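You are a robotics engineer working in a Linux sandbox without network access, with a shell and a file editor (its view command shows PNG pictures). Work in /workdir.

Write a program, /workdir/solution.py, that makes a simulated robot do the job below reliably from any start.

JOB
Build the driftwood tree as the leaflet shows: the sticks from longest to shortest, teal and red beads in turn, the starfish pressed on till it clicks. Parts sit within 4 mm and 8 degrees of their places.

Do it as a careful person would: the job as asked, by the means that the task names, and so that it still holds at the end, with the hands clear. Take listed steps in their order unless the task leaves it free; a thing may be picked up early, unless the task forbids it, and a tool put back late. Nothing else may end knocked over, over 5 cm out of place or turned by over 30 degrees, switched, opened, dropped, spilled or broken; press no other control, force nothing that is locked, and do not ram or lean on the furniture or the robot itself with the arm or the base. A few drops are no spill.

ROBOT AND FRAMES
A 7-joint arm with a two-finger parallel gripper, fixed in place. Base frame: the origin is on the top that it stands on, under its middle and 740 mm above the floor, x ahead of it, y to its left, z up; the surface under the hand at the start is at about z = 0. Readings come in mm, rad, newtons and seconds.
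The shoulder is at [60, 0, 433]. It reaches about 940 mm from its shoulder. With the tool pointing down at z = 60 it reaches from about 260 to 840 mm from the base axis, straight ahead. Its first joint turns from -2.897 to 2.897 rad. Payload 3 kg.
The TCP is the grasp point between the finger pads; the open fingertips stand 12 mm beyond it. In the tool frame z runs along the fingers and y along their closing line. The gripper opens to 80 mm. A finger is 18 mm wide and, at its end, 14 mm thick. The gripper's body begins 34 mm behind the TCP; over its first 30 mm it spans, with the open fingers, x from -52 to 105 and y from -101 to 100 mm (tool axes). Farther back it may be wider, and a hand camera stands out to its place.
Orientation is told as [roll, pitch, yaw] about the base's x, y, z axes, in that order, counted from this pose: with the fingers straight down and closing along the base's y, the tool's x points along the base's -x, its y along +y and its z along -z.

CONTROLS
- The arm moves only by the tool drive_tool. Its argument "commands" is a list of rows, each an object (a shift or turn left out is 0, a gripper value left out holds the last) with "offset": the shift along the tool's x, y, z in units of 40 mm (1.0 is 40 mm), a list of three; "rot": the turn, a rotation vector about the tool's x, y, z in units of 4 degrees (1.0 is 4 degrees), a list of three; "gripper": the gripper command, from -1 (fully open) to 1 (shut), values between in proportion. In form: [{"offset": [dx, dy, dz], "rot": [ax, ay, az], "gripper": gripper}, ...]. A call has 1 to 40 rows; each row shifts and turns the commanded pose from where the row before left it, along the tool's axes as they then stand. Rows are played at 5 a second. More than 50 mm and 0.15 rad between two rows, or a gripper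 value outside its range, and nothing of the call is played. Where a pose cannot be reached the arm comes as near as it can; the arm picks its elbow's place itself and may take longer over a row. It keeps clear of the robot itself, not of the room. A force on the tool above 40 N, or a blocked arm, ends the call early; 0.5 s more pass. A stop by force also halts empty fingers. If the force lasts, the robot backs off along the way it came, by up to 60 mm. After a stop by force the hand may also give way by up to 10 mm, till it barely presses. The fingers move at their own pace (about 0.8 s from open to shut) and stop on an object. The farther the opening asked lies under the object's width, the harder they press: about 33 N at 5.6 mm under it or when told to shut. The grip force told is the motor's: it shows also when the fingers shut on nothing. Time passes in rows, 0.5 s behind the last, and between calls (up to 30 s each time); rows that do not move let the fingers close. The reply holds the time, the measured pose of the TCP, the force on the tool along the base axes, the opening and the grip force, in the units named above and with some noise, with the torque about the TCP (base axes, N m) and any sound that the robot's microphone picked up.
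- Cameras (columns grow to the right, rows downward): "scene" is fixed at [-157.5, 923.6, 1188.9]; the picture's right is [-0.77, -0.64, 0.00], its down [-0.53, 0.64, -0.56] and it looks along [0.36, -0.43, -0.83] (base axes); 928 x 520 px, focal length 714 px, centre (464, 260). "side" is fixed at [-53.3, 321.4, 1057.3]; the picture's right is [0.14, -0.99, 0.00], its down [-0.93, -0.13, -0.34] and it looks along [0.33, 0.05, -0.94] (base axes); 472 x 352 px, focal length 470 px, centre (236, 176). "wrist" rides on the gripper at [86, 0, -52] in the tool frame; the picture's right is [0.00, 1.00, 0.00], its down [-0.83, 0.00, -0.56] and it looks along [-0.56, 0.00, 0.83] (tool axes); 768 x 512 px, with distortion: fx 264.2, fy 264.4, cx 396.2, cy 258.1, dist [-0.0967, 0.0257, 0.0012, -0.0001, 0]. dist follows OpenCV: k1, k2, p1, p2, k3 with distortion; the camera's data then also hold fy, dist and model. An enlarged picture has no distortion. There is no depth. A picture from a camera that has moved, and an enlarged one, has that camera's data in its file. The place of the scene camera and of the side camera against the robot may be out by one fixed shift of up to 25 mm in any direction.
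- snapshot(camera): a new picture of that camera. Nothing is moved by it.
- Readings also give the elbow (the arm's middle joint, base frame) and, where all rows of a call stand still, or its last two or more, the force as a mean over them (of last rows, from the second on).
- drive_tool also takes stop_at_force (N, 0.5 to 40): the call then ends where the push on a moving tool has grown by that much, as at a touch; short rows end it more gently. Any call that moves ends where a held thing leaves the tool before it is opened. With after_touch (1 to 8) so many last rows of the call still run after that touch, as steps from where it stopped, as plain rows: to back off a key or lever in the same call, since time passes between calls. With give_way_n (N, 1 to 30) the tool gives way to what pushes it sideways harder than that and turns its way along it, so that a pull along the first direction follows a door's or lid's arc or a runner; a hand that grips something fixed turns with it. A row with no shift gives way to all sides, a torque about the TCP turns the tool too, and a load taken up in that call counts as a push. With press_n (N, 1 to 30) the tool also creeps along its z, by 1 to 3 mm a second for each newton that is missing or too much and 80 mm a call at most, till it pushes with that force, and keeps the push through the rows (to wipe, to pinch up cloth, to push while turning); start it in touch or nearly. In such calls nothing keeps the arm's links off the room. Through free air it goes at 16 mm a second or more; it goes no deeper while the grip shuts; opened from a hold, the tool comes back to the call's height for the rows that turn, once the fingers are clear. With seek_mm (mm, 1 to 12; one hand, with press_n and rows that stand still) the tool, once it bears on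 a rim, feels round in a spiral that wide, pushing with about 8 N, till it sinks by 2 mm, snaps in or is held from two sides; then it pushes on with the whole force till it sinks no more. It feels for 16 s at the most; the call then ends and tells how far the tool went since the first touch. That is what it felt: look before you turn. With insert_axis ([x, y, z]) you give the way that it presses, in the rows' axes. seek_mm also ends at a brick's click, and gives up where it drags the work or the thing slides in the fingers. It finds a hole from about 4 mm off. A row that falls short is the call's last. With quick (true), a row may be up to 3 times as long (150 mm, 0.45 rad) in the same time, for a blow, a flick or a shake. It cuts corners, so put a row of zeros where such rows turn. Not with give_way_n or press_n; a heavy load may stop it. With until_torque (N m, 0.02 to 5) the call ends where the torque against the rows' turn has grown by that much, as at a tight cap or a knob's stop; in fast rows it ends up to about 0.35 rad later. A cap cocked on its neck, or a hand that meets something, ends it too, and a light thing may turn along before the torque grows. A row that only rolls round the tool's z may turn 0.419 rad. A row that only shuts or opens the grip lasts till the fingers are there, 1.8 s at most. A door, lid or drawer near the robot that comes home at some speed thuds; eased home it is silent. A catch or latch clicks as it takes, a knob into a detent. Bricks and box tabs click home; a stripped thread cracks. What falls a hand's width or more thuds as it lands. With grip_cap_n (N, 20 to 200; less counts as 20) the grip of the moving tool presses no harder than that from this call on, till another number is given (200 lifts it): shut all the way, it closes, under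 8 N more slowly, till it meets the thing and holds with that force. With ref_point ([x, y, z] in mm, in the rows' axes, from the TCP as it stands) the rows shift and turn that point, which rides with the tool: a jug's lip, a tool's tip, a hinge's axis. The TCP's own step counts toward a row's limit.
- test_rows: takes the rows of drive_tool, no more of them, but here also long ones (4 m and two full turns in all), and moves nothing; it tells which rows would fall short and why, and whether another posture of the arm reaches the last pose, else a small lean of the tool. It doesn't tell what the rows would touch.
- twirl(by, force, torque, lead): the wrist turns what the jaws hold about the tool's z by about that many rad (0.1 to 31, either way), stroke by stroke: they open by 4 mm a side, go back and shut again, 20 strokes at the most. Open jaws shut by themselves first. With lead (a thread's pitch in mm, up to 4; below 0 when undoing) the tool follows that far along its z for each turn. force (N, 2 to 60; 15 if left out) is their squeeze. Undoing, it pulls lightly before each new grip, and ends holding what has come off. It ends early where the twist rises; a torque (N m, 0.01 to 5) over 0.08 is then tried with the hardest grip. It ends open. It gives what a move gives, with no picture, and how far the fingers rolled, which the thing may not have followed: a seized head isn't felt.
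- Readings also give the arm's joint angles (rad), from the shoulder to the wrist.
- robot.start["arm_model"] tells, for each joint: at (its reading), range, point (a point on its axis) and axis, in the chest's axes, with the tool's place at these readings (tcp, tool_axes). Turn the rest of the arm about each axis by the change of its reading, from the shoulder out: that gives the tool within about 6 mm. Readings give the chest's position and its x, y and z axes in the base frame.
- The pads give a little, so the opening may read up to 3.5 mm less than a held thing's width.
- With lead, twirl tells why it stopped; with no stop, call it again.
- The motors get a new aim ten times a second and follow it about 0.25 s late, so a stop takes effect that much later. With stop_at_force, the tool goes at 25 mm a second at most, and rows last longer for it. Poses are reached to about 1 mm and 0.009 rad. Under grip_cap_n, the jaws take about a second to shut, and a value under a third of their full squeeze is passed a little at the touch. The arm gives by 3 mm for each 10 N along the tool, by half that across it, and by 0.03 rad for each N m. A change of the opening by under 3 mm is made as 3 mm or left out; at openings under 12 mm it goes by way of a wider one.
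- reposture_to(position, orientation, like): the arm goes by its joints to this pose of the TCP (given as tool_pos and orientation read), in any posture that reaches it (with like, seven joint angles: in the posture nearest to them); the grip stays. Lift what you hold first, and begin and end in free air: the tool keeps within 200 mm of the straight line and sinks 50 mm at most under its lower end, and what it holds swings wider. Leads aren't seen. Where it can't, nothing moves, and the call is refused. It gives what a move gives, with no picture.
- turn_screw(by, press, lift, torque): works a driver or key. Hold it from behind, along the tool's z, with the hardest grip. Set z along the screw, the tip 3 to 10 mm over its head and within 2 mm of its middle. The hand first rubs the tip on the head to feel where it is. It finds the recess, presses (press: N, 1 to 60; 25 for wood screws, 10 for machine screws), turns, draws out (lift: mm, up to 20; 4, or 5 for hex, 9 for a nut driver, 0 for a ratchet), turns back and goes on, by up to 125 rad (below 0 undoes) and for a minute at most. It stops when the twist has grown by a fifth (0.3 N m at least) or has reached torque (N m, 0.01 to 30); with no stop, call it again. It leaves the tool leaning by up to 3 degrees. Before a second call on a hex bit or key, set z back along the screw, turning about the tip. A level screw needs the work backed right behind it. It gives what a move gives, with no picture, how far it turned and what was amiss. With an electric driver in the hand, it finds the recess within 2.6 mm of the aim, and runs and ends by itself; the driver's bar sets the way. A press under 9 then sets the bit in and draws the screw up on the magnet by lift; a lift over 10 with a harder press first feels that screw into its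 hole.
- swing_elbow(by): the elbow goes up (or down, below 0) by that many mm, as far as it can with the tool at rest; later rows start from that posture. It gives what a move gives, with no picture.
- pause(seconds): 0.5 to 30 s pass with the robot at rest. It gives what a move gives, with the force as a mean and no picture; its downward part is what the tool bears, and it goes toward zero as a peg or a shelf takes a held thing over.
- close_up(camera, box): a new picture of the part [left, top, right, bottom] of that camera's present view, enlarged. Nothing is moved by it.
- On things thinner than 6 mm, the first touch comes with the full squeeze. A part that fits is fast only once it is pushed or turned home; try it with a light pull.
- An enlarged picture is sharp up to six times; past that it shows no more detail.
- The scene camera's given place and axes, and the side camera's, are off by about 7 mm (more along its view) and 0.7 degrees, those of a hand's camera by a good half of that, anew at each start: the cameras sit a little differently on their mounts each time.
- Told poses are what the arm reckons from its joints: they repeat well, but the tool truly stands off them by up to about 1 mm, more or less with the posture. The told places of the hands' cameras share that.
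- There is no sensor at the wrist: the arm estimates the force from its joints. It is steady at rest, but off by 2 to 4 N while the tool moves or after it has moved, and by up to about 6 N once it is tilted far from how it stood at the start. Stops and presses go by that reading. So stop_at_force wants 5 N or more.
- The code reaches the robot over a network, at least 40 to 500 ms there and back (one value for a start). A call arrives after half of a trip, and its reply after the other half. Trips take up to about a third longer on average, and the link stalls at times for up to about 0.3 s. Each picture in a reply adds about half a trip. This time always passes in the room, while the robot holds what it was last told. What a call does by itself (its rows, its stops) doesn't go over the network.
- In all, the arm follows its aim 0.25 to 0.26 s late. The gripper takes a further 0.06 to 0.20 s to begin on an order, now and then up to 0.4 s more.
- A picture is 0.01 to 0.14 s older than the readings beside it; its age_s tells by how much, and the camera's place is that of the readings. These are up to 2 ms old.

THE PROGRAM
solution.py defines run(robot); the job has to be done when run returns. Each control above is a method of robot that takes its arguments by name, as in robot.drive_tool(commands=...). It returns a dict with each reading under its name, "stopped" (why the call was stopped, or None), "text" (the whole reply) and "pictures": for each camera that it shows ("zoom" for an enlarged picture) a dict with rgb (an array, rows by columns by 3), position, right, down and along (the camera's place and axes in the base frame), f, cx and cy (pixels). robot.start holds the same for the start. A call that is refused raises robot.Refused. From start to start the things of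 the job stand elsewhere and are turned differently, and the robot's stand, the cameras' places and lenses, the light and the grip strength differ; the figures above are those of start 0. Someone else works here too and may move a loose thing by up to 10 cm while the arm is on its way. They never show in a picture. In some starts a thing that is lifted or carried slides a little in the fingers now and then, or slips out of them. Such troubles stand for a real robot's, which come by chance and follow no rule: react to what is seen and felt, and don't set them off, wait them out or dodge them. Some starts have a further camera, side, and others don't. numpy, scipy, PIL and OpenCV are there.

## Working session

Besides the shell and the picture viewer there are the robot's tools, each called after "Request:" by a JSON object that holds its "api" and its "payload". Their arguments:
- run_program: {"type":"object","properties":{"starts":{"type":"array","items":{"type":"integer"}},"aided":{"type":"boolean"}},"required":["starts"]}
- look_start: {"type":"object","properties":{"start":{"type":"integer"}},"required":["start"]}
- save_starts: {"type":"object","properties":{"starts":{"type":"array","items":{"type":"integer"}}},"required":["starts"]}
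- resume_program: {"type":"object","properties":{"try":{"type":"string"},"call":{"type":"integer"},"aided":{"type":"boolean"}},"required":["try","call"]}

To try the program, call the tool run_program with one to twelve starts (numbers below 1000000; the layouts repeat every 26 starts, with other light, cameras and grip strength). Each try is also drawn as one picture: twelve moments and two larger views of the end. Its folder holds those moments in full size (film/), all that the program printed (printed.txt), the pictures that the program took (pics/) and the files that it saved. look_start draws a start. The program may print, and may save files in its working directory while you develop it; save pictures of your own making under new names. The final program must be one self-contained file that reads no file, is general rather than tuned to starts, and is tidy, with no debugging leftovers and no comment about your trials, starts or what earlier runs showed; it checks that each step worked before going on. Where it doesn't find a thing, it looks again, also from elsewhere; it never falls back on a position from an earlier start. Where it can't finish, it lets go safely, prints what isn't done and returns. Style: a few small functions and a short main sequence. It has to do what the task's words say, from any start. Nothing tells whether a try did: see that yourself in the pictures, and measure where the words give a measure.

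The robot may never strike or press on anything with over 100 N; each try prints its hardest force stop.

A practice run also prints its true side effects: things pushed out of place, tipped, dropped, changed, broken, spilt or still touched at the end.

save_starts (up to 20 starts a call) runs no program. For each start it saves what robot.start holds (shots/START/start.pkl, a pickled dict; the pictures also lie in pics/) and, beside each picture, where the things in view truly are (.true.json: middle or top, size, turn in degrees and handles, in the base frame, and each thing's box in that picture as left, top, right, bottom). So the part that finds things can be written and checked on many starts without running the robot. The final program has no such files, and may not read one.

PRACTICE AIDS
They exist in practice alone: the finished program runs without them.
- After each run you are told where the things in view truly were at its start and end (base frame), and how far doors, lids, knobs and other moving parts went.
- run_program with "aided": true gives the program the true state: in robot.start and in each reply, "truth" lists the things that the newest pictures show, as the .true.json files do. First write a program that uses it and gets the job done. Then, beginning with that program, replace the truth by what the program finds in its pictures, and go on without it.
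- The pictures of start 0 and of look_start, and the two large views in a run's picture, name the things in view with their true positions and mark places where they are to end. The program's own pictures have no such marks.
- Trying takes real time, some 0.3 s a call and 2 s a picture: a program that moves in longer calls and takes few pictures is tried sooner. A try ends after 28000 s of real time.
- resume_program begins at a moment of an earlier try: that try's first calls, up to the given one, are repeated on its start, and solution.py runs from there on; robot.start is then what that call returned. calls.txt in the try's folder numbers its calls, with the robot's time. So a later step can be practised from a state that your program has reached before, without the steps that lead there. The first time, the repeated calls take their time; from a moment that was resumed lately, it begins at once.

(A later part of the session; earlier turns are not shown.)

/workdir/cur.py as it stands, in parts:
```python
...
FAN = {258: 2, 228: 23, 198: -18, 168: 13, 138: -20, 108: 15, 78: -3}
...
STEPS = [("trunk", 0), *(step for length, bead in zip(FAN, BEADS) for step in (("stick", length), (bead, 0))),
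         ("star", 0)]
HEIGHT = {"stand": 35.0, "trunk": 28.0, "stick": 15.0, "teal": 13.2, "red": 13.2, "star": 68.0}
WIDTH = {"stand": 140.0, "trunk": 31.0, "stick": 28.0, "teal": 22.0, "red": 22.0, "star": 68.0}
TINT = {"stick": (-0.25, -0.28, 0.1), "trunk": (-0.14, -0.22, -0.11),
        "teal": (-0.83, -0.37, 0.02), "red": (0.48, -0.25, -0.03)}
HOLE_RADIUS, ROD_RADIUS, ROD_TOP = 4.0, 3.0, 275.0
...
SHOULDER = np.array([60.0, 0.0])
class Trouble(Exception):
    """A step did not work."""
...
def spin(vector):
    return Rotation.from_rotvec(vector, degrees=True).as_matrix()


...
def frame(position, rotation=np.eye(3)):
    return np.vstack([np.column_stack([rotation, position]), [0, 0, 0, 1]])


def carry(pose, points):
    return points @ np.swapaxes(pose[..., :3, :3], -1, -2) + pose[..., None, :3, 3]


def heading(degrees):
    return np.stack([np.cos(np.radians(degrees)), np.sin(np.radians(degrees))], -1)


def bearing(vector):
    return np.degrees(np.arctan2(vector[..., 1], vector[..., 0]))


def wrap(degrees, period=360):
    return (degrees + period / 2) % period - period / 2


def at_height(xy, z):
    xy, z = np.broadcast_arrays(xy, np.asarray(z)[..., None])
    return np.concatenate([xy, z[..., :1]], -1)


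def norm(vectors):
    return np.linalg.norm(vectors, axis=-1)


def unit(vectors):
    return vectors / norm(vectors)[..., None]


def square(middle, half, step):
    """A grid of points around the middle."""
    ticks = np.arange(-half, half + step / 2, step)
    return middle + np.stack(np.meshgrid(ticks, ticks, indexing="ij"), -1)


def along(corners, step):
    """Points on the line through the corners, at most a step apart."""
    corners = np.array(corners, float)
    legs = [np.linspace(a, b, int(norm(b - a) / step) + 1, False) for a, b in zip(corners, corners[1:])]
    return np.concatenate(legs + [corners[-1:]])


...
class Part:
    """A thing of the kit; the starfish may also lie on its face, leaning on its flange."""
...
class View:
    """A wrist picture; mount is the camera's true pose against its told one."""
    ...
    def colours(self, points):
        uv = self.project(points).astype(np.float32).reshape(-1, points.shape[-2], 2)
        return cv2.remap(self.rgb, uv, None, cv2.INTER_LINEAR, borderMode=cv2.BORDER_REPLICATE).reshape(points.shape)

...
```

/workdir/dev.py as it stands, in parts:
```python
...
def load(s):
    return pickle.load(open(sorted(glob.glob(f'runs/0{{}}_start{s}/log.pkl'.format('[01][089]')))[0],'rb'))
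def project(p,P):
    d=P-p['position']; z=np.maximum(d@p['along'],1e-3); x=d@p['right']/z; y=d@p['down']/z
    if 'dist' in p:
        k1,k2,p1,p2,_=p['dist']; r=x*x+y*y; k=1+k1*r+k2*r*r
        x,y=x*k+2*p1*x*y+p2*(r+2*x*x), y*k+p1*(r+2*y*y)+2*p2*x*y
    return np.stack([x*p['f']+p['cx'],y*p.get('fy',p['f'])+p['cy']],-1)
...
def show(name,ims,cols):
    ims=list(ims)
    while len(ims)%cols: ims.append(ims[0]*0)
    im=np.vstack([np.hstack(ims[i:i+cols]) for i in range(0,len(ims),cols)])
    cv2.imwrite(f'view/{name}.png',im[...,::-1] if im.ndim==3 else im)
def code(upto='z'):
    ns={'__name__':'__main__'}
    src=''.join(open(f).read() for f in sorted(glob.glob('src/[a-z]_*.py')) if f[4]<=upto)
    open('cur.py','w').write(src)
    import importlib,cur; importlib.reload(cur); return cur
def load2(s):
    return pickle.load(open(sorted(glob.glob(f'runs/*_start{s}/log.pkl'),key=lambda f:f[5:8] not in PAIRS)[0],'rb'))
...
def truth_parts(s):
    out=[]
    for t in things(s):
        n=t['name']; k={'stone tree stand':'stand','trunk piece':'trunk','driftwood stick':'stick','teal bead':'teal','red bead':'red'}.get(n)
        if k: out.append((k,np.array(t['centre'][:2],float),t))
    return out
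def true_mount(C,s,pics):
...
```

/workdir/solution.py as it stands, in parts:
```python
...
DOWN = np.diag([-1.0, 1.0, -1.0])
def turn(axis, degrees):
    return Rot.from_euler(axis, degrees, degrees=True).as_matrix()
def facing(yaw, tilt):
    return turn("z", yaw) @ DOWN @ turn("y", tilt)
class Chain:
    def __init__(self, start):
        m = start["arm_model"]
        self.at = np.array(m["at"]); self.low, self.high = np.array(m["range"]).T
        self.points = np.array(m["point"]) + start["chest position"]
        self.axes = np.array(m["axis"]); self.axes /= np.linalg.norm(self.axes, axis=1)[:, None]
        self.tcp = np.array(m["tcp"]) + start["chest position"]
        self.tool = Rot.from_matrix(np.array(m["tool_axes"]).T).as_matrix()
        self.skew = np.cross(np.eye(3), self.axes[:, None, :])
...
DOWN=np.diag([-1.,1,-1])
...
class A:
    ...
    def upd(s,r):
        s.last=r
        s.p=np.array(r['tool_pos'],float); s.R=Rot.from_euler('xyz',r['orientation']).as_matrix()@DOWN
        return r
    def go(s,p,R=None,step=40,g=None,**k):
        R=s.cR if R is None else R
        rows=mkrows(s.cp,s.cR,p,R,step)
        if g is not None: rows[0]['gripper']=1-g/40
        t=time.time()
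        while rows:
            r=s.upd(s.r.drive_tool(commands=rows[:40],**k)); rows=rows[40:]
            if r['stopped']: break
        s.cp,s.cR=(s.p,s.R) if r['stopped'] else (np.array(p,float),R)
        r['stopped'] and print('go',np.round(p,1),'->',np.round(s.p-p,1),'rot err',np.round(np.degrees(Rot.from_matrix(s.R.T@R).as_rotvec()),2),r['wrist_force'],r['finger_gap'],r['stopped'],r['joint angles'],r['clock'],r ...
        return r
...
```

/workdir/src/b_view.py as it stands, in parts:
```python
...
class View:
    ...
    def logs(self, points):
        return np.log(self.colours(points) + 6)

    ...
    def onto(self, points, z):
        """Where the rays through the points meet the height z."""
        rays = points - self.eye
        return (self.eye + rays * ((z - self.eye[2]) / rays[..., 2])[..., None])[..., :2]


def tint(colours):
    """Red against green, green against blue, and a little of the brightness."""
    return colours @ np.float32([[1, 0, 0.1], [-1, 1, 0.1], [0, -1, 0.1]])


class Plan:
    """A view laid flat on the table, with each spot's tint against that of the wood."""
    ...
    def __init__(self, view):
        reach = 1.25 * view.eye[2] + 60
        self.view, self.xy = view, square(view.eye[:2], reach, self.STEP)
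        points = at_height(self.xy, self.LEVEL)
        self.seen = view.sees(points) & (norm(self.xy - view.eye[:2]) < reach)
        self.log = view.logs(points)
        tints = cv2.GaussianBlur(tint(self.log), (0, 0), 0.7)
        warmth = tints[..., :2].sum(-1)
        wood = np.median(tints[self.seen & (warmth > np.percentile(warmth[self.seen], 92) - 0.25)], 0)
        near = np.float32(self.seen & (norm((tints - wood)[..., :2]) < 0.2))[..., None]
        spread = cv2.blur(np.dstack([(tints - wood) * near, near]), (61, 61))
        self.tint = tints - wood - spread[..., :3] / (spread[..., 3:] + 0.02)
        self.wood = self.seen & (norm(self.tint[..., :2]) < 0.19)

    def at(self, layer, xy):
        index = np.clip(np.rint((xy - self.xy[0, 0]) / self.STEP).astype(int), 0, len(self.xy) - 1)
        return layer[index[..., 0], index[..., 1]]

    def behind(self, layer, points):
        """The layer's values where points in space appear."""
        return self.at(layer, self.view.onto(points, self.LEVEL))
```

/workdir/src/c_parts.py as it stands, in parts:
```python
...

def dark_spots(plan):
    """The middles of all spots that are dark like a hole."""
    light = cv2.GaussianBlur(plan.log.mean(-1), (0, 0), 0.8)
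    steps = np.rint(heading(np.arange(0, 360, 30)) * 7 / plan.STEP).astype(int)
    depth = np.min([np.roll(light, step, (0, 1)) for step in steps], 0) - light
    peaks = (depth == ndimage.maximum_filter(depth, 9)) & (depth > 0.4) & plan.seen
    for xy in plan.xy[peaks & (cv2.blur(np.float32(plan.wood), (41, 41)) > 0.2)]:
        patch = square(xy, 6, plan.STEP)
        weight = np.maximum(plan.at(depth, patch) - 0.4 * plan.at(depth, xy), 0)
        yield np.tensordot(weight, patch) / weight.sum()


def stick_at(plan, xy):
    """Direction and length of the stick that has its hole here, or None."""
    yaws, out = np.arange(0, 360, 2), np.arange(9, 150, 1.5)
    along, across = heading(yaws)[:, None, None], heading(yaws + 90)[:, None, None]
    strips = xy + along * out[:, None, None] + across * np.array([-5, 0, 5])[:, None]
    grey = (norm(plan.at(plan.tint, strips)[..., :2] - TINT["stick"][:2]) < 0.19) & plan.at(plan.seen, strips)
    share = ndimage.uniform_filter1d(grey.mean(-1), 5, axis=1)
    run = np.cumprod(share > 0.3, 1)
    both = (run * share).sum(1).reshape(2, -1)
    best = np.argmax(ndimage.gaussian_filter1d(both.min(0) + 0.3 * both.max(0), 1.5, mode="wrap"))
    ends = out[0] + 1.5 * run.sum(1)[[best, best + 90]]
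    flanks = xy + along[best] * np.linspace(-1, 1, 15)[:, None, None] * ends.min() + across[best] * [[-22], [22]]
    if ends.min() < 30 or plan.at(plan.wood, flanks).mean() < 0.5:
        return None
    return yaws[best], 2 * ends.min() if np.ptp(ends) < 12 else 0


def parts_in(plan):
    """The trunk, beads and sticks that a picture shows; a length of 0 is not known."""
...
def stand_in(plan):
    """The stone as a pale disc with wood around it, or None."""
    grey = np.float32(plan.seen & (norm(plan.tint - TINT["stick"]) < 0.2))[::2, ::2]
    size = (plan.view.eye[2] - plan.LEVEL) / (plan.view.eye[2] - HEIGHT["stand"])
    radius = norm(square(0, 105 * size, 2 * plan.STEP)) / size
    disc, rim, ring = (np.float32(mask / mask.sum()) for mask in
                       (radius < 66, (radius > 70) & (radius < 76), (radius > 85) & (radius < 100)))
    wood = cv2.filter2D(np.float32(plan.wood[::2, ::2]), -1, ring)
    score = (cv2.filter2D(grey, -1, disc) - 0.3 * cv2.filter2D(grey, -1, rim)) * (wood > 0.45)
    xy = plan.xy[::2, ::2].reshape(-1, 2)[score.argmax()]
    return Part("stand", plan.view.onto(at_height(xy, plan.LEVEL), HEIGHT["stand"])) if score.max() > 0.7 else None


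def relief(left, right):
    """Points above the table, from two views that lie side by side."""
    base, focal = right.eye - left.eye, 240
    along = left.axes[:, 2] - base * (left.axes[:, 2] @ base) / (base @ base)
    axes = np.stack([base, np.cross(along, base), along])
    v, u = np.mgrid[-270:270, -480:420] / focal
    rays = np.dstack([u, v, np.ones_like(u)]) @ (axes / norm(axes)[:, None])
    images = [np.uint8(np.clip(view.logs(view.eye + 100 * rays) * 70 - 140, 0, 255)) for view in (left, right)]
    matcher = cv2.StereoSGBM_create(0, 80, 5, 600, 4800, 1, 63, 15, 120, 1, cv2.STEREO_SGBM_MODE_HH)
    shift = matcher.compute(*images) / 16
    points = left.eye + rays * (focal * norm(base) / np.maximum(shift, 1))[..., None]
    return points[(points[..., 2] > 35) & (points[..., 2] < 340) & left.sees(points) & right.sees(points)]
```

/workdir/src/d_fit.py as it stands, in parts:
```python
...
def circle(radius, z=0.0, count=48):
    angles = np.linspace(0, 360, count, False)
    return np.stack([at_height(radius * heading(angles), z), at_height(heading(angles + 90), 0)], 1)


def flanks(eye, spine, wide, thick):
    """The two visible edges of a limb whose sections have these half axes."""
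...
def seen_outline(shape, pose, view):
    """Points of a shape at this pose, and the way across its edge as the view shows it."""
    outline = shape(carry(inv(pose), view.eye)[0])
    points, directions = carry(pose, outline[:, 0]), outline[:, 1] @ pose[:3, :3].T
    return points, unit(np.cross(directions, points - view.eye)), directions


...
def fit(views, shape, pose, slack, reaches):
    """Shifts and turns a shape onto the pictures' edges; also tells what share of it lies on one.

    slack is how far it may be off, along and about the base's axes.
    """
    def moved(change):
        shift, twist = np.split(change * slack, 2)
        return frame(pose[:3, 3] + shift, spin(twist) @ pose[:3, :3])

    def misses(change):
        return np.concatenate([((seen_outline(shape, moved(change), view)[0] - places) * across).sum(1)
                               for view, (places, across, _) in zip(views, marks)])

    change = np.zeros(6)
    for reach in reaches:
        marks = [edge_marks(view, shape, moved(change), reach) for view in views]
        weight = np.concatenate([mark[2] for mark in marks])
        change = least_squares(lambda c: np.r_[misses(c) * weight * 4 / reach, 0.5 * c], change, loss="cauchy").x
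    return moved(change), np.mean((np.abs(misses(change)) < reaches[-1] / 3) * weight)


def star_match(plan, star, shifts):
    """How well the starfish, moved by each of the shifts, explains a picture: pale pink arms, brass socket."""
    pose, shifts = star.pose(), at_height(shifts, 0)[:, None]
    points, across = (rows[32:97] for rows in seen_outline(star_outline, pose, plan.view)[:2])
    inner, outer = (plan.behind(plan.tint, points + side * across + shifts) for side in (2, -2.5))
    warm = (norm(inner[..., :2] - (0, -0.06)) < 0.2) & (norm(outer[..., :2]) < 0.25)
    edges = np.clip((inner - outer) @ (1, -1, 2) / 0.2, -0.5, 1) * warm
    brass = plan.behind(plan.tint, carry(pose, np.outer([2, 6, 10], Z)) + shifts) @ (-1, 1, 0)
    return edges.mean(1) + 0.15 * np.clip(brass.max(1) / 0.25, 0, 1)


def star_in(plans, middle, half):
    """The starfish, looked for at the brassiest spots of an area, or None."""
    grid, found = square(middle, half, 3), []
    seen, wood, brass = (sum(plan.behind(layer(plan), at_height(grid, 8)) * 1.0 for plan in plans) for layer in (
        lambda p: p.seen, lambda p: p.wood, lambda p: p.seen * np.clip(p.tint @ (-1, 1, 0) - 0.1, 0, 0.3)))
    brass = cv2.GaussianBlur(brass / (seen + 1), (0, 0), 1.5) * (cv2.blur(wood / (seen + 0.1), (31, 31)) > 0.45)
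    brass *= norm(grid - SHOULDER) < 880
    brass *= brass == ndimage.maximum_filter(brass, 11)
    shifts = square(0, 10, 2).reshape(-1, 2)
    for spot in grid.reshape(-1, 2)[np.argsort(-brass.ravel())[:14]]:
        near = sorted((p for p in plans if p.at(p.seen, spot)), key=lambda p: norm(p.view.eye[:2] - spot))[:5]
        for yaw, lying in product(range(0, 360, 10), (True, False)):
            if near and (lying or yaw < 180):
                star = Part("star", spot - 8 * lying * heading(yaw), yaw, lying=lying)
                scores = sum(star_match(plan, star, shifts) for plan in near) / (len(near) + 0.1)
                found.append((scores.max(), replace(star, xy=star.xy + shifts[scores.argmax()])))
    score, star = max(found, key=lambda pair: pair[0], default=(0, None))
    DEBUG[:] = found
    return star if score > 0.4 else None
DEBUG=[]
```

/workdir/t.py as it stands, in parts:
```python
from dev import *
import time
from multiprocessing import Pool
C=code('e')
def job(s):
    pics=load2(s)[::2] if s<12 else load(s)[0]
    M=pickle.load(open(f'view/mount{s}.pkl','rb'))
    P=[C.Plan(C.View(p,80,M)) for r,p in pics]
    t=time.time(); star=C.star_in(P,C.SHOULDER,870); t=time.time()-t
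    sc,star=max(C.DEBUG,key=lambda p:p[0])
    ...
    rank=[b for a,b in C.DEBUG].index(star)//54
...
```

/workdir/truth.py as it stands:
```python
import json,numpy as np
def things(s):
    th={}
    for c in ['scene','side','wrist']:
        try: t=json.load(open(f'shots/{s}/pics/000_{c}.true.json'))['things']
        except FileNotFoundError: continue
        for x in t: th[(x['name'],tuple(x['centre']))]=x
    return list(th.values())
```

```bash
cd /workdir && sed -i 's/for side in (2, -2.5))/for side in (-2, 2.5))/' src/d_fit.py && time OMP_NUM_THREADS=1 python3 t.py
```

```text
0 star [ 233. -160.] 150 True 0.94 other 0.25 state 0.29 rank 7 t 9
1 star [363. 318.] 170 True 0.83 other 0.25 state 0.30 rank 7 t 9
2 star [550. -47.] 190 True 0.78 other 0.24 state 0.27 rank 6 t 9
3 star [114. 399.] 300 True 0.79 other 0.31 state 0.27 rank 7 t 9
4 star [ 386. -704.] 290 True 0.78 other 0.48 state 0.37 rank 3 t 11
5 star [ 445. -157.] 130 False 0.76 other 0.26 state 0.25 rank 7 t 9
6 star [ 401. -781.] 110 True 0.96 other 0.50 state 0.30 rank 4 t 10
7 star [813. 165.] 20 True 0.83 other 0.51 state 0.45 rank 4 t 7
8 star [ 483. -133.] 50 True 0.87 other 0.30 state 0.37 rank 5 t 13
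9 star [ 461. -187.] 120 True 0.87 other 0.30 state 0.29 rank 7 t 12
10 star [ 216. -425.] 190 True 0.86 other 0.25 state 0.31 rank 7 t 10
11 star [ 197. -335.] 40 True 1.00 other 0.27 state 0.34 rank 7 t 15
15 star [472. 154.] 150 False 0.52 other 0.28 state 0.20 rank 9 t 11
17 star [ 228. -142.] 30 True 0.83 other 0.25 state 0.28 rank 6 t 11
real	1m40.773s
user	3m6.570s
sys	0m5.324s
```

```bash
cd /workdir && cat > t.py <<'E'
from dev import *
C=code('e')
M=true_mount(C,0,load(0)[0])
r,p=pickle.load(open('runs/009_start0/log.pkl','rb'))[5]
v=C.View(p,80,M); c=np.array([310,330,0.]); u=C.unit(np.cross(C.Z,c-v.eye))
X,Zz=np.meshgrid(np.arange(-12,12,0.04),np.arange(281,257,-0.04))
im=np.uint8(np.clip(v.colours(c+X[...,None]*u+Zz[...,None]*C.Z)*1.4,0,255)); im[::25,::5]=255; im[::5,::25]=255
show('a',[im,cv2.resize(p['rgb'],(900,600))],2)
E
python3 t.py
```

```text
(no output)
```

View /workdir/view/a.png

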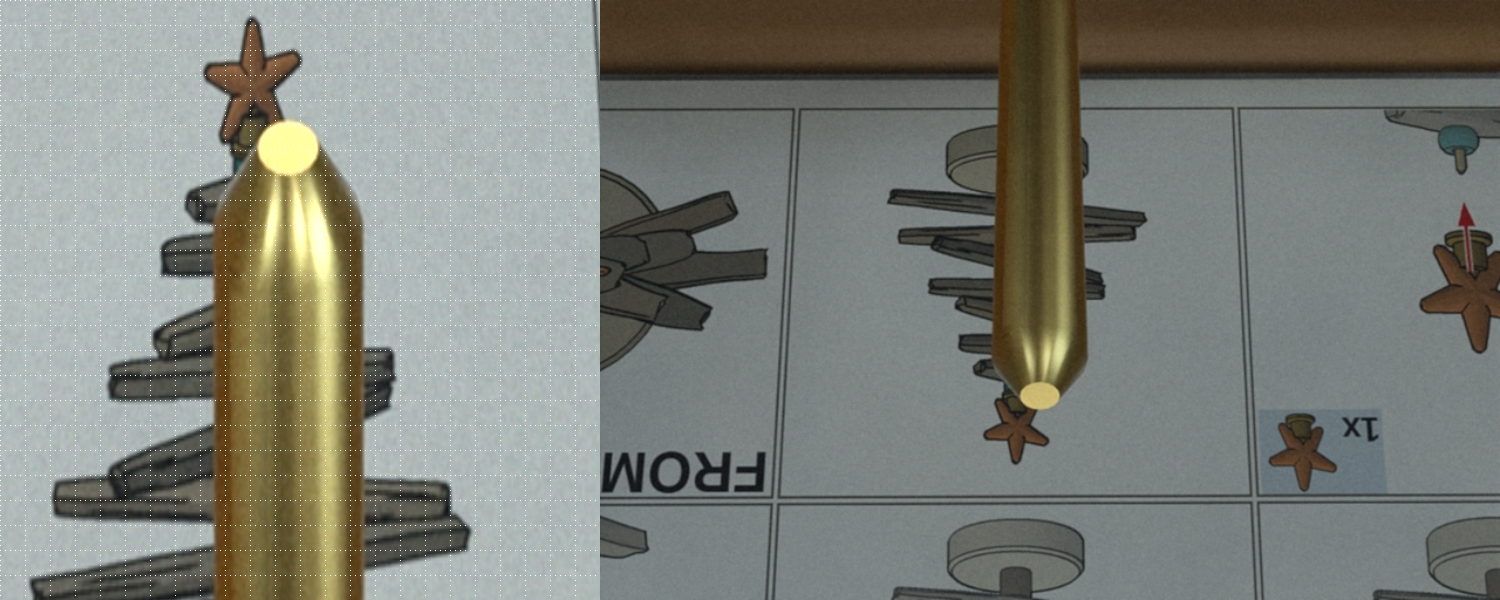

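```bash
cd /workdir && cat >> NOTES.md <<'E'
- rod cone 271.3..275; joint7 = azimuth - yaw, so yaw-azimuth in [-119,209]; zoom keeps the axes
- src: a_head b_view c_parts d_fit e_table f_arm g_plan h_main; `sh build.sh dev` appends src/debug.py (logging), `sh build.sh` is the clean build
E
python3 - <<'E'
s=open('src/d_fit.py').read()
s=s.replace("    DEBUG[:] = found\n","").replace("DEBUG=[]\n","\n").replace("brass *= norm(grid - SHOULDER) < 880","brass *= (norm(grid - SHOULDER) < 880) & (grid[..., 0] > -250)")
s=s.replace('''def star_match(''','''def hole_fit(view, pose, height, radius, slack):
    """The pose of a part by the upper mouth of its hole, looked for near this pose; or None."""
    grid = square(0, 20, 0.25)
    light = cv2.GaussianBlur(view.logs(carry(pose, at_height(grid, height))).mean(-1), (0, 0), 5)
    depth = hollowness(light, 0.25) * (norm(grid) < 13)
    pose = pose @ frame(at_height(grid.reshape(-1, 2)[depth.argmax()], height))
    pose, share = fit([view], lambda eye: circle(radius), pose, slack, (2, 1, 0.5))
    return pose @ frame(-height * Z) if depth.max() > 0.3 and share > 0.6 else None


def rod_fit(views, xy, lowest):
    """Where the rod stands, by its flanks above the lowest height in views from two sides; or None."""
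    def shape(eye):
        return flanks(eye, np.outer(np.linspace(lowest - ROD_TOP, -4.5, 12), Z), ROD_RADIUS * X, ROD_RADIUS * Y)

    shifts, score = at_height(square(0, 16, 0.5).reshape(-1, 2), 0), 1
    for view in views:
        points, across, _ = seen_outline(shape, frame(at_height(xy, ROD_TOP)), view)
        inner, outer = (view.logs(points + side * across + shifts[:, None]) for side in (-0.5, 0.5))
        contrast = np.minimum(norm((inner - outer).reshape(len(shifts), 2, 4, 3, 3).mean(3)), 0.5).mean(2).min(1)
        score = score * contrast * np.clip(0.1 + (tint(inner - outer) @ (-1, 1, 0)).mean(1), 0.02, 0.3)
    pose = frame(at_height(xy, ROD_TOP) + shifts[np.argmax(score)])
    pose, share = fit(views, shape, pose, np.array([2, 2, 0, 0, 0, 0]), (0.8, 0.5))
    return pose[:2, 3] if share > 0.4 else None


def star_match(''')
open('src/d_fit.py','w').write(s)
s=open('src/c_parts.py').read()
s=s.replace('''def dark_spots(plan):
    """The middles of all spots that are dark like a hole."""
    light = cv2.GaussianBlur(plan.log.mean(-1), (0, 0), 0.8)
    steps = np.rint(heading(np.arange(0, 360, 30)) * 7 / plan.STEP).astype(int)
    depth = np.min([np.roll(light, step, (0, 1)) for step in steps], 0) - light
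''','''def hollowness(light, step):
    """By how much each spot of a grid is darker than all of a ring around it."""
    ring = np.rint(heading(np.arange(0, 360, 30)) * 6.8 / step).astype(int)
    return np.min([np.roll(light, shift, (0, 1)) for shift in ring], 0) - light


def dark_spots(plan):
    """The middles of all spots that are dark like a hole."""
    depth = hollowness(cv2.GaussianBlur(plan.light, (0, 0), 0.8), plan.STEP)
''')
s=s.replace('''    return yaws[best], 2 * ends.min() if np.ptp(ends) < 12 else 0
''','''    body = square(0, ends.min() - 6, plan.STEP).reshape(-1, 2)
    body = body[np.abs(body @ heading(yaws[best] + 90)) < 19]
    body = body[greyish(plan, xy + body)]
    length = ends.sum() - 4 if np.ptp(ends) < 12 else 0
    return (bearing(np.linalg.eigh(np.cov(body.T))[1][:, 1]), length) if length < 280 else None
''').replace('''    grey = (norm(plan.at(plan.tint, strips)[..., :2] - TINT["stick"][:2]) < 0.19) & plan.at(plan.seen, strips)
    share = ndimage.uniform_filter1d(grey.mean(-1), 5, axis=1)''','''    share = ndimage.uniform_filter1d(greyish(plan, strips).mean(-1), 5, axis=1)''').replace('''def stick_at(''','''def greyish(plan, xy):
    return (norm(plan.at(plan.tint, xy)[..., :2] - TINT["stick"][:2]) < 0.19) & plan.at(plan.seen, xy)


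def stick_at(''').replace('along, across = heading(yaws)','ahead, across = heading(yaws)').replace('xy + along *','xy + ahead *').replace('along[best]','ahead[best]').replace('flanks','sides')
s=s.replace('''    return Part("stand", plan.view.onto(at_height(xy, plan.LEVEL), HEIGHT["stand"])) if score.max() > 0.7 else None''','''    near = score.max() > 0.7 and norm(xy - plan.view.eye[:2]) < 0.8 * plan.view.eye[2]
    return Part("stand", plan.view.onto(at_height(xy, plan.LEVEL), HEIGHT["stand"])) if near else None''')
s=s.replace('''    along = left.axes''','''    ahead = left.axes''').replace('np.cross(along, base), along]','np.cross(ahead, base), ahead]').replace('(axes / norm(axes)[:, None])','unit(axes)').replace('> 35) & (points[..., 2] < 340)','> 45) & (points[..., 2] < 330)')
open('src/c_parts.py','w').write(s)
s=open('src/b_view.py').read()
s=s.replace('''        self.log = view.logs(points)
        tints = cv2.GaussianBlur(tint(self.log), (0, 0), 0.7)''','''        logs = view.logs(points)
        self.light, tints = logs.mean(-1), cv2.GaussianBlur(tint(logs), (0, 0), 0.7)''')
open('src/b_view.py','w').write(s)
s=open('src/e_table.py').read()
s+='''def agreed(sightings, within):
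    """One part for each spot that was sighted, those sighted most often first."""
    groups = []
    while sightings:
        group = max(([b for b in sightings if b.kind == a.kind and norm(b.xy - a.xy) < within] for a in sightings), key=len)
        sightings = [part for part in sightings if part not in group]
        groups.append(group)
    return [Part(group[0].kind, np.median([part.xy for part in group], 0),
                 bearing(sum(heading(2 * part.yaw) for part in group)) / 2,
                 np.median([part.length for part in group if part.length] or 0)) for group in groups]


def grown(heights, cells):
    return cv2.dilate(heights, cv2.getStructuringElement(cv2.MORPH_ELLIPSE, (2 * cells + 1,) * 2))


class Table:
    """The loose parts, the tree so far, and the heights of everything else."""
    CELL, MARGINS = 2.0, (1, 3, 6)
    GRID = np.stack(np.meshgrid(np.arange(-400, 1020, CELL), np.arange(-1020, 1020, CELL), indexing="ij"), -1)
    PLATE = (np.abs(GRID - (-31, 50)) < (181, 182)).all(-1)

    def __init__(self):
        self.parts, self.tree, self.stand, self.clutter, self.direction = [], [], None, None, 0.0

    def cells(self, xy):
        index = np.clip(np.rint((xy - self.GRID[0, 0]) / self.CELL).astype(int), 0, np.array(self.PLATE.shape) - 1)
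        return index[..., 0], index[..., 1]

    def drawn(self, bulks):
        heights = np.zeros(self.PLATE.shape, np.float32)
        for ends, radius, height in sorted(bulks, key=lambda bulk: bulk[2]):
            a, b = np.stack(self.cells(ends)[::-1], 1).tolist()
            cv2.line(heights, a, b, float(height), round(2 * radius / self.CELL))
        return heights

    def tops(self):
        """The heights of the stone and of each part on the rod."""
        return np.cumsum([HEIGHT["stand"]] + [HEIGHT[part.kind] for part in self.tree])

    def loose_in(self, plan):
        """The parts that a picture shows away from the tree."""
        rod = plan.view.onto(at_height(self.stand.xy, np.arange(35, ROD_TOP, 5)), plan.LEVEL)
        return [part for part in parts_in(plan) if norm(rod - part.xy).min() > 25]

    def take_stock(self, plans, points):
        """Finds the stand and the parts that are still to go on; tells whether all are there."""
        stands = agreed([stand for stand in map(stand_in, plans) if stand], 15)
        if not stands:
            return False
        self.stand, self.parts = stands[0], []
        found = agreed([part for plan in plans for part in self.loose_in(plan)], 10)
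        found += filter(None, [star_in(plans, SHOULDER, 880)])
        for kind, length in STEPS[len(self.tree):]:
            fitting = [part for part in found if part.kind == kind and abs(part.length - length) < 15]
            if fitting:
                found.remove(fitting[0])
                self.parts.append(replace(fitting[0], length=length))
        self.map_clutter(plans, points)
        return len(self.parts) + len(self.tree) == len(STEPS)

    def map_clutter(self, plans, points):
        """Whatever is neither bare wood nor of the kit is in the way, as high as its relief."""
        floor = at_height(self.GRID, 8)
        heights = 45 * np.float32(~np.any([plan.behind(plan.wood, floor) for plan in plans], 0))
        points = points[sum(plan.behind(plan.wood, points) * 1 for plan in plans) < 2]
        np.maximum.at(heights, self.cells(points[:, :2]), points[:, 2])
        kit = [self.stand, *self.parts, *(replace(part, xy=self.stand.xy) for part in self.tree)]
        heights[grown(self.drawn([part.bulk() for part in kit]) + self.PLATE, 11) > 0] = 0
        heights = cv2.morphologyEx(cv2.medianBlur(heights, 3), cv2.MORPH_CLOSE, np.ones((5, 5)))
        labels, count = ndimage.label(heights > 60)
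        for label in np.nonzero(ndimage.sum_labels(heights > 140, labels, range(count + 1)) > 500)[0]:
            xy, z = self.GRID[labels == label], heights[labels == label]
            slope = least_squares(lambda c: xy @ c[:2] + c[2] - z, np.linalg.lstsq(at_height(xy, 1), z, None)[0],
                                  loss="cauchy", f_scale=5).x
            ramp, wide = self.GRID @ slope[:2] + slope[2], self.GRID @ heading(bearing(slope) + 90)
            left, right = np.percentile(wide[labels == label], (0.1, 99.9))
            board = (wide > left) & (wide < right) & (ramp > -12) & (ramp < z.max() + 15)
            heights[board] = np.maximum(heights[board], np.clip(ramp[board], 5, z.max()))
        self.clutter = grown(heights, 2)

    def refresh(self, plan):
        """Takes over what a new picture shows, also of parts that were moved."""
        seen = self.loose_in(plan)
        missed = [old for old in self.parts if all(norm(old.xy - new.xy) > 8 for new in seen)]
        for new in seen:
            same = [old for old in self.parts if old.kind == new.kind and norm(old.xy - new.xy) <= 8]
            moved = [old for old in missed if old.kind == new.kind and abs(old.length - new.length) < 15]
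            old = min(same or moved, key=lambda part: norm(part.xy - new.xy), default=None)
            if old and norm(old.xy - new.xy) < 140 and (new.length or not old.length):
                old.xy, old.yaw = new.xy, new.yaw
                missed = [part for part in missed if part is not old]
        stand = stand_in(plan)
        if stand and 15 < norm(stand.xy - self.stand.xy) < 140:
            self.stand = stand

    def crowding(self, held, threading=False):
        """A function that rates sets of points: 0 well clear, 1 near something, 2 very near, 3 touching."""
        axis = np.array([self.stand.xy] * 2)
        rod = [(axis, 6, ROD_TOP)] * (not threading)
        ground = self.drawn([part.bulk() for part in self.parts + [self.stand] if part is not held] + rod)
        ground = np.maximum(ground, self.clutter)
        ground[norm(self.GRID) < 105] = 500
        above = self.drawn([(*replace(part, xy=self.stand.xy).bulk()[:2], top - 12 * threading)
                            for part, top in zip(self.tree, self.tops()[1:])])
        above[self.PLATE] = np.maximum(above[self.PLATE], 112)
        maps = [[grown(heights + (heights > 0) * np.float32(cells + 1), cells) for heights in (ground, above)]
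                for cells in self.MARGINS]

        def rate(points):
            cells, z = self.cells(points[..., :2]), points[..., 2] + 0.5
            return sum(((z < low[cells]) | ((z > 53) & (z < high[cells]))).any(-1) * 1 for low, high in maps)
        return rate


'''
open('src/e_table.py','w').write(s)
E
cat > src/f_arm.py <<'E'
# ---------------------------------------------------------------- the arm

class Chain:
    """The arm's kinematics, for many postures at once."""

    def __init__(self, start):
        model, chest = start["arm_model"], np.array(start["chest position"])
        self.at, (self.low, self.high) = np.array(model["at"]), np.array(model["range"]).T
        self.points, self.axes = model["point"] + chest, unit(np.array(model["axis"]))
        self.tool = frame(model["tcp"] + chest, Rotation.from_matrix(np.transpose(model["tool_axes"])).as_matrix())

    def forward(self, joints):
        """The tool's poses, and a point and the direction of each joint's axis."""
        pose, points, axes = np.tile(np.eye(4), (len(joints), 1, 1)), [], []
        for point, axis, angles in zip(self.points, self.axes, (joints - self.at).T):
            points.append(pose[:, :3] @ np.append(point, 1))
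            axes.append(pose[:, :3, :3] @ axis)
            pose[:, :3, :3] = pose[:, :3, :3] @ Rotation.from_rotvec(np.outer(angles, axis)).as_matrix()
            pose[:, :3, 3] = points[-1] - pose[:, :3, :3] @ point
        return pose @ self.tool, np.stack(points, 1), np.stack(axes, 1)

    def inverse(self, poses, joints=None):
        """Joint angles for the poses, with the elbow up and the joints off their limits; and which are reached."""
        if joints is None:
            azimuth, _, yaw = np.radians(polar(poses).T[:3])
            joints = np.outer(azimuth, np.eye(7)[0]) - np.outer(yaw, np.eye(7)[6]) + (0, 0.3, 0, 2, 0, 0.8, 0)
        for round_ in range(30):
            now, points, axes = self.forward(joints)
            twist = Rotation.from_matrix(poses[:, :3, :3] @ now[:, :3, :3].swapaxes(1, 2)).as_rotvec()
            error = np.hstack([(poses - now)[:, :3, 3] / 300, twist])[..., None]
            effect = np.concatenate([np.cross(axes, now[:, None, :3, 3] - points) / 300, axes], 2)
            undo = effect @ inv(effect.swapaxes(1, 2) @ effect + 1e-3 * np.eye(6))
            pull = np.clip(joints, self.low + 0.4, self.high - 0.4) - joints * (1, 1, 1.3, 1, 1, 1, 1)
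            pull = pull[..., None] * 0.3 * (round_ < 24)
            step = (pull + undo @ (error - effect.swapaxes(1, 2) @ pull))[..., 0]
            step /= np.maximum(1, np.abs(step).max(1, keepdims=True) / 0.4)
            joints = np.clip(joints + step, self.low + 0.06, self.high - 0.06)
        return joints, norm(error[..., 0]) < 3e-3

    def bulk(self, joints):
        """Points on balls that cover the wrist and the forearm."""
        tool, points, axes = self.forward(joints)
        elbow, wrist, side = points[:, 3], points[:, 5], 75 * axes[:, 5]
        middles = [tool[:, :3, 3] - 200 * tool[:, :3, 2], wrist, wrist + side, 0.8 * wrist + 0.2 * elbow + side,
                   *(wrist + share * (elbow - wrist) for share in (0.4, 0.6, 0.8))]
        z = np.linspace(-1, 0.2, 90)
        ball = 58 * at_height(np.sqrt(1 - z * z)[:, None] * heading(137.5 * np.arange(90)), z)
        return (np.stack(middles, 1)[:, :, None] + ball).reshape(len(joints), -1, 3)


def polar(poses):
    """Azimuth and distance from the shoulder, yaw against the azimuth, tilt and height."""
    out = poses[..., :2, 3] - SHOULDER
    yaw = wrap(bearing(poses[..., :2, 1]) - bearing(out) - 135) + 45
    tilt = np.degrees(np.arctan2(poses[..., 2, 0], -poses[..., 2, 2]))
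    return np.stack([bearing(out), norm(out), yaw, tilt, poses[..., 2, 3]], -1)


def posed(azimuth, distance, yaw, tilt, z):
    return frame(at_height(SHOULDER + distance * heading(azimuth), z), facing(azimuth + yaw, tilt))


def raised(pose, z=None):
    """The pose at another height; by default high enough to pass over everything."""
    z = 365 + max(0, -100 * pose[2, 0] - 10) if z is None else z
    return frame(at_height(pose[:2, 3], z), pose[:3, :3])


class Arm:
    """Moves the hand and takes its pictures."""

    def __init__(self, robot):
        self.robot, self.chain, self.mount = robot, Chain(robot.start), np.eye(4)
        self.lens = View(robot.start["pictures"]["wrist"], 80, self.mount)
        self.note(robot.start)

    def note(self, reply):
        self.pose = frame(reply["tool_pos"], Rotation.from_euler("xyz", reply["orientation"]).as_matrix() @ DOWN)
        self.joints, self.gap, self.reply = np.array(reply["joint angles"]), reply["finger_gap"], reply

    def rows(self, poses, step, angle):
        rows = []
        for last, pose in zip([self.pose, *poses], poses):
            change = inv(last) @ pose
            shift, twist = change[:3, 3], Rotation.from_matrix(change[:3, :3]).as_rotvec(degrees=True)
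            count = int(max(norm(shift) / step, norm(twist) / angle)) + 1
            rows += [{"offset": list(spin(-twist * k / count) @ shift / count / 40), "rot": list(twist / count / 4)}
                     for k in range(count)]
        return rows

    def reaches(self, *poses):
        return "would fall short" not in self.robot.test_rows(commands=self.rows(poses, 2000, 90))["text"]

    def move(self, *poses, step=35, **options):
        """Goes through the poses in straight lines; tells whether nothing stopped it."""
        rows = self.rows(poses, step, 7)
        for first in range(0, len(rows), 40):
            self.note(self.robot.drive_tool(commands=rows[first:first + 40], **options))
            if self.reply["stopped"]:
                return False
        return True

    def go(self, *poses, **options):
        if not self.move(*poses, **options):
            raise Trouble(f"the arm was stopped: {self.reply['stopped']}")

    def settle(self, pose):
        """Goes to the pose as exactly as the arm can tell."""
        for _ in range(4):
            self.go(pose)
            if norm((pose - self.pose)[:3, 3]) < 0.35:
                return

    def travel(self, pose, joints=None):
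        """Swings about the shoulder, high over the table, and arrives in the wanted posture."""
        if self.pose[2, 3] < raised(self.pose)[2, 3] - 10:
            self.go(raised(self.pose))
        scale = np.array([10, 1, 5, 5, 1])
        corners = along([polar(self.pose) * scale, polar(pose) * scale], 34)[1:-1] / scale
        self.go(*(posed(*corner) for corner in corners), pose)
        joints = self.chain.inverse(pose[None])[0][0] if joints is None else joints
        if np.abs(joints - self.joints).max() > 0.3 or norm((pose - self.pose)[:3, 3]) > 5:
            angles = Rotation.from_matrix(pose[:3, :3] @ DOWN).as_euler("xyz")
            try:
                self.note(self.robot.reposture_to(position=list(pose[:3, 3]), orientation=list(angles), like=list(joints)))
            except self.robot.Refused:
                pass

    def grip(self, gap):
        self.note(self.robot.drive_tool(commands=[{"gripper": float(1 - min(gap, 80) / 40)}]))

    def view(self):
        return View(self.robot.snapshot(camera="wrist")["pictures"]["wrist"], self.gap, self.mount)

    def close_view(self, point, radius):
        """An enlarged view of everything within the radius of a point."""
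        point = carry(self.lens.tool @ inv(self.pose), point)[0]
        half = np.clip(self.lens.picture["f"] * radius / ((point - self.lens.eye) @ self.lens.axes[:, 2]), 45, 250)
        size, half = np.array(self.lens.rgb.shape[1::-1]), half * np.array([1.5, 1])
        middle = np.clip(self.lens.project(point), half, size - half)
        box = [int(side) for side in (*(middle - half), *(middle + half))]
        return View(self.robot.close_up(camera="wrist", box=box)["pictures"]["zoom"], self.gap, self.mount)


E
cat > src/g_plan.py <<'E'
# ---------------------------------------------------------------- choosing grasps and ways

CROWDING_COST = np.array([0, 0.5, 2.5, np.inf])


def prism(corners, ys):
    outline = along([*corners, corners[0]], 4)
    return np.concatenate([np.insert(outline, 1, y, axis=1) for y in ys])


HAND = np.concatenate([
    prism([(-29, -113), (-20, -34), (20, -34), (29, -113)], np.linspace(-101, 101, 17)),
    prism([(-52, -84), (-52, -46), (-29, -46)], (-16, -8, 0, 8, 16)),
    prism([(28, -88), (79, -70), (78, -62), (97, -49), (111, -70), (92, -83), (30, -103)], (-14, -7, 0, 7, 14)),
    *(at_height(46 * heading(np.arange(0, 360, 10)), z) for z in (-110, -125, -140, -155)),
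    prism([(-25, -150), (-25, -112), (25, -112), (25, -150)], (-90, -78, -66, -54))])


def hand_points(gap):
    """Points on the hand, the camera and the fingers, in the tool's frame."""
    fingers = [(x, side * (gap / 2 + depth * min(14.5 + 0.3 * (12 - z), 27)), z) for x, side, depth, z in
               product((-9, -3, 3, 9), (-1, 1), (0, 0.5, 1), (12, 7, 2, -4, -12, -20, -28))]
    return np.concatenate([HAND, fingers])


def part_points(part):
    """Points on a part, in its own frame."""
    ends, radius, height = replace(part, xy=np.zeros(2), yaw=0, lying=False).bulk()
    if part.kind == "star":
        return np.concatenate([circle(13, 0, 12)[:, 0], 34 * Z + circle(33, 0, 5)[:, 0, ::-1]])
    outline = (along(ends, 10)[:, None] + radius * heading(np.arange(0, 360, 60) + 30)).reshape(-1, 2)
    return np.concatenate([at_height(outline, 0), at_height(outline, height)])


@dataclass(eq=False)
class Grasp:
    """The part's pose in the tool's frame and the fingers' gap on it; a blind grasp hides the hole."""
    hold: np.ndarray
    width: float
    cost: float = 0.0
    blind: bool = False
    hole_radius: float = HOLE_RADIUS

    def opening(self):
        return self.width + 13


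def grasps(part):
    """Ways to take a part off the table, with the fingertips just above the wood."""
    def grasp(x, yaw, tilt, width, cost, blind, z=None):
        z = z or 1.8 + heading(abs(tilt)) @ (12, 9)
        origin = replace(part, xy=np.zeros(2), yaw=0).pose()
        return Grasp(inv(frame([x, 0, z], facing(yaw, tilt))) @ origin, width, cost, blind)

    if part.lying:
        return [grasp(23.8 + np.sign(90 - yaw) * 7 * np.tan(np.radians(tilt)), yaw, tilt, 40, abs(tilt - 12) / 40, yaw > 0)
                for yaw, tilt in product((0, 180), (-10, 0, 9, 18))]
    if part.kind == "star":
        return [grasp(0, 90, tilt, 11, abs(tilt - 20) / 60, tilt < -10, 42) for tilt in (-25, 0, 20, 35)]
    tilts = (-31, -20, -10, 0, 15, 25, 35) + (40, 45) * (part.kind != "stick")
    offsets = [x for x in (0, 14, -25, 38, -60, 63, 90) if abs(x) <= max(part.length / 2 - 14, 0)]
    return [grasp(x, 0, tilt, WIDTH[part.kind], abs(x) / 250 + (x > 70) + max(abs(tilt) - 40, 15 - tilt, 0) / 40, tilt < 0)
            for x, tilt in product(offsets, tilts)]


def turned(part):
    """The part in all the turns that look the same."""
    step = 360 if part.lying else 180 if part.kind in ("stick", "star") else 15
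    return [replace(part, yaw=part.yaw + extra) for extra in range(0, 360, step)]


def pose_costs(chain, poses, points, rate, arm_rate=None, joints=None):
    """How awkward each pose is (inf where it is impossible), and the joint angles for it."""
    costs = CROWDING_COST[rate(carry(poses, points))]
    free, angles = np.isfinite(costs), np.zeros((len(poses), 7))
    if free.any():
        angles[free], reached = chain.inverse(poses[free], None if joints is None else np.tile(joints, (free.sum(), 1)))
        slack = np.minimum(angles[free] - chain.low, chain.high - angles[free]).min(1)
        costs[free] += np.where(reached, CROWDING_COST[(arm_rate or rate)(chain.bulk(angles[free]))], np.inf)
        costs[free] += 3 * np.maximum(0.35 - slack, 0) + 0.3 * np.abs(angles[free, 2]) + 0.03 * np.abs(angles[free, 6])
    return costs, angles


def way_up(chain, rate, part, grasp, pose, joints):
    """A free way from a grasp on the table to the travelling height, and the joint angles up there; or None."""
    azimuth, distance = polar(pose)[:2]
    lift = part.bulk()[2] + 22 - pose[2, 3]
    shifts = [np.zeros(2)] * bool(distance > 300) + [
        max(350 - distance, 60) * heading(azimuth + angle) for angle in (0, 35, -35, 75, -75, 120, -120, 180)]
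    points = np.concatenate([hand_points(grasp.opening()), carry(grasp.hold, part_points(part))])
    for shift in shifts:
        top = raised(frame(at_height(shift, 0)) @ pose)
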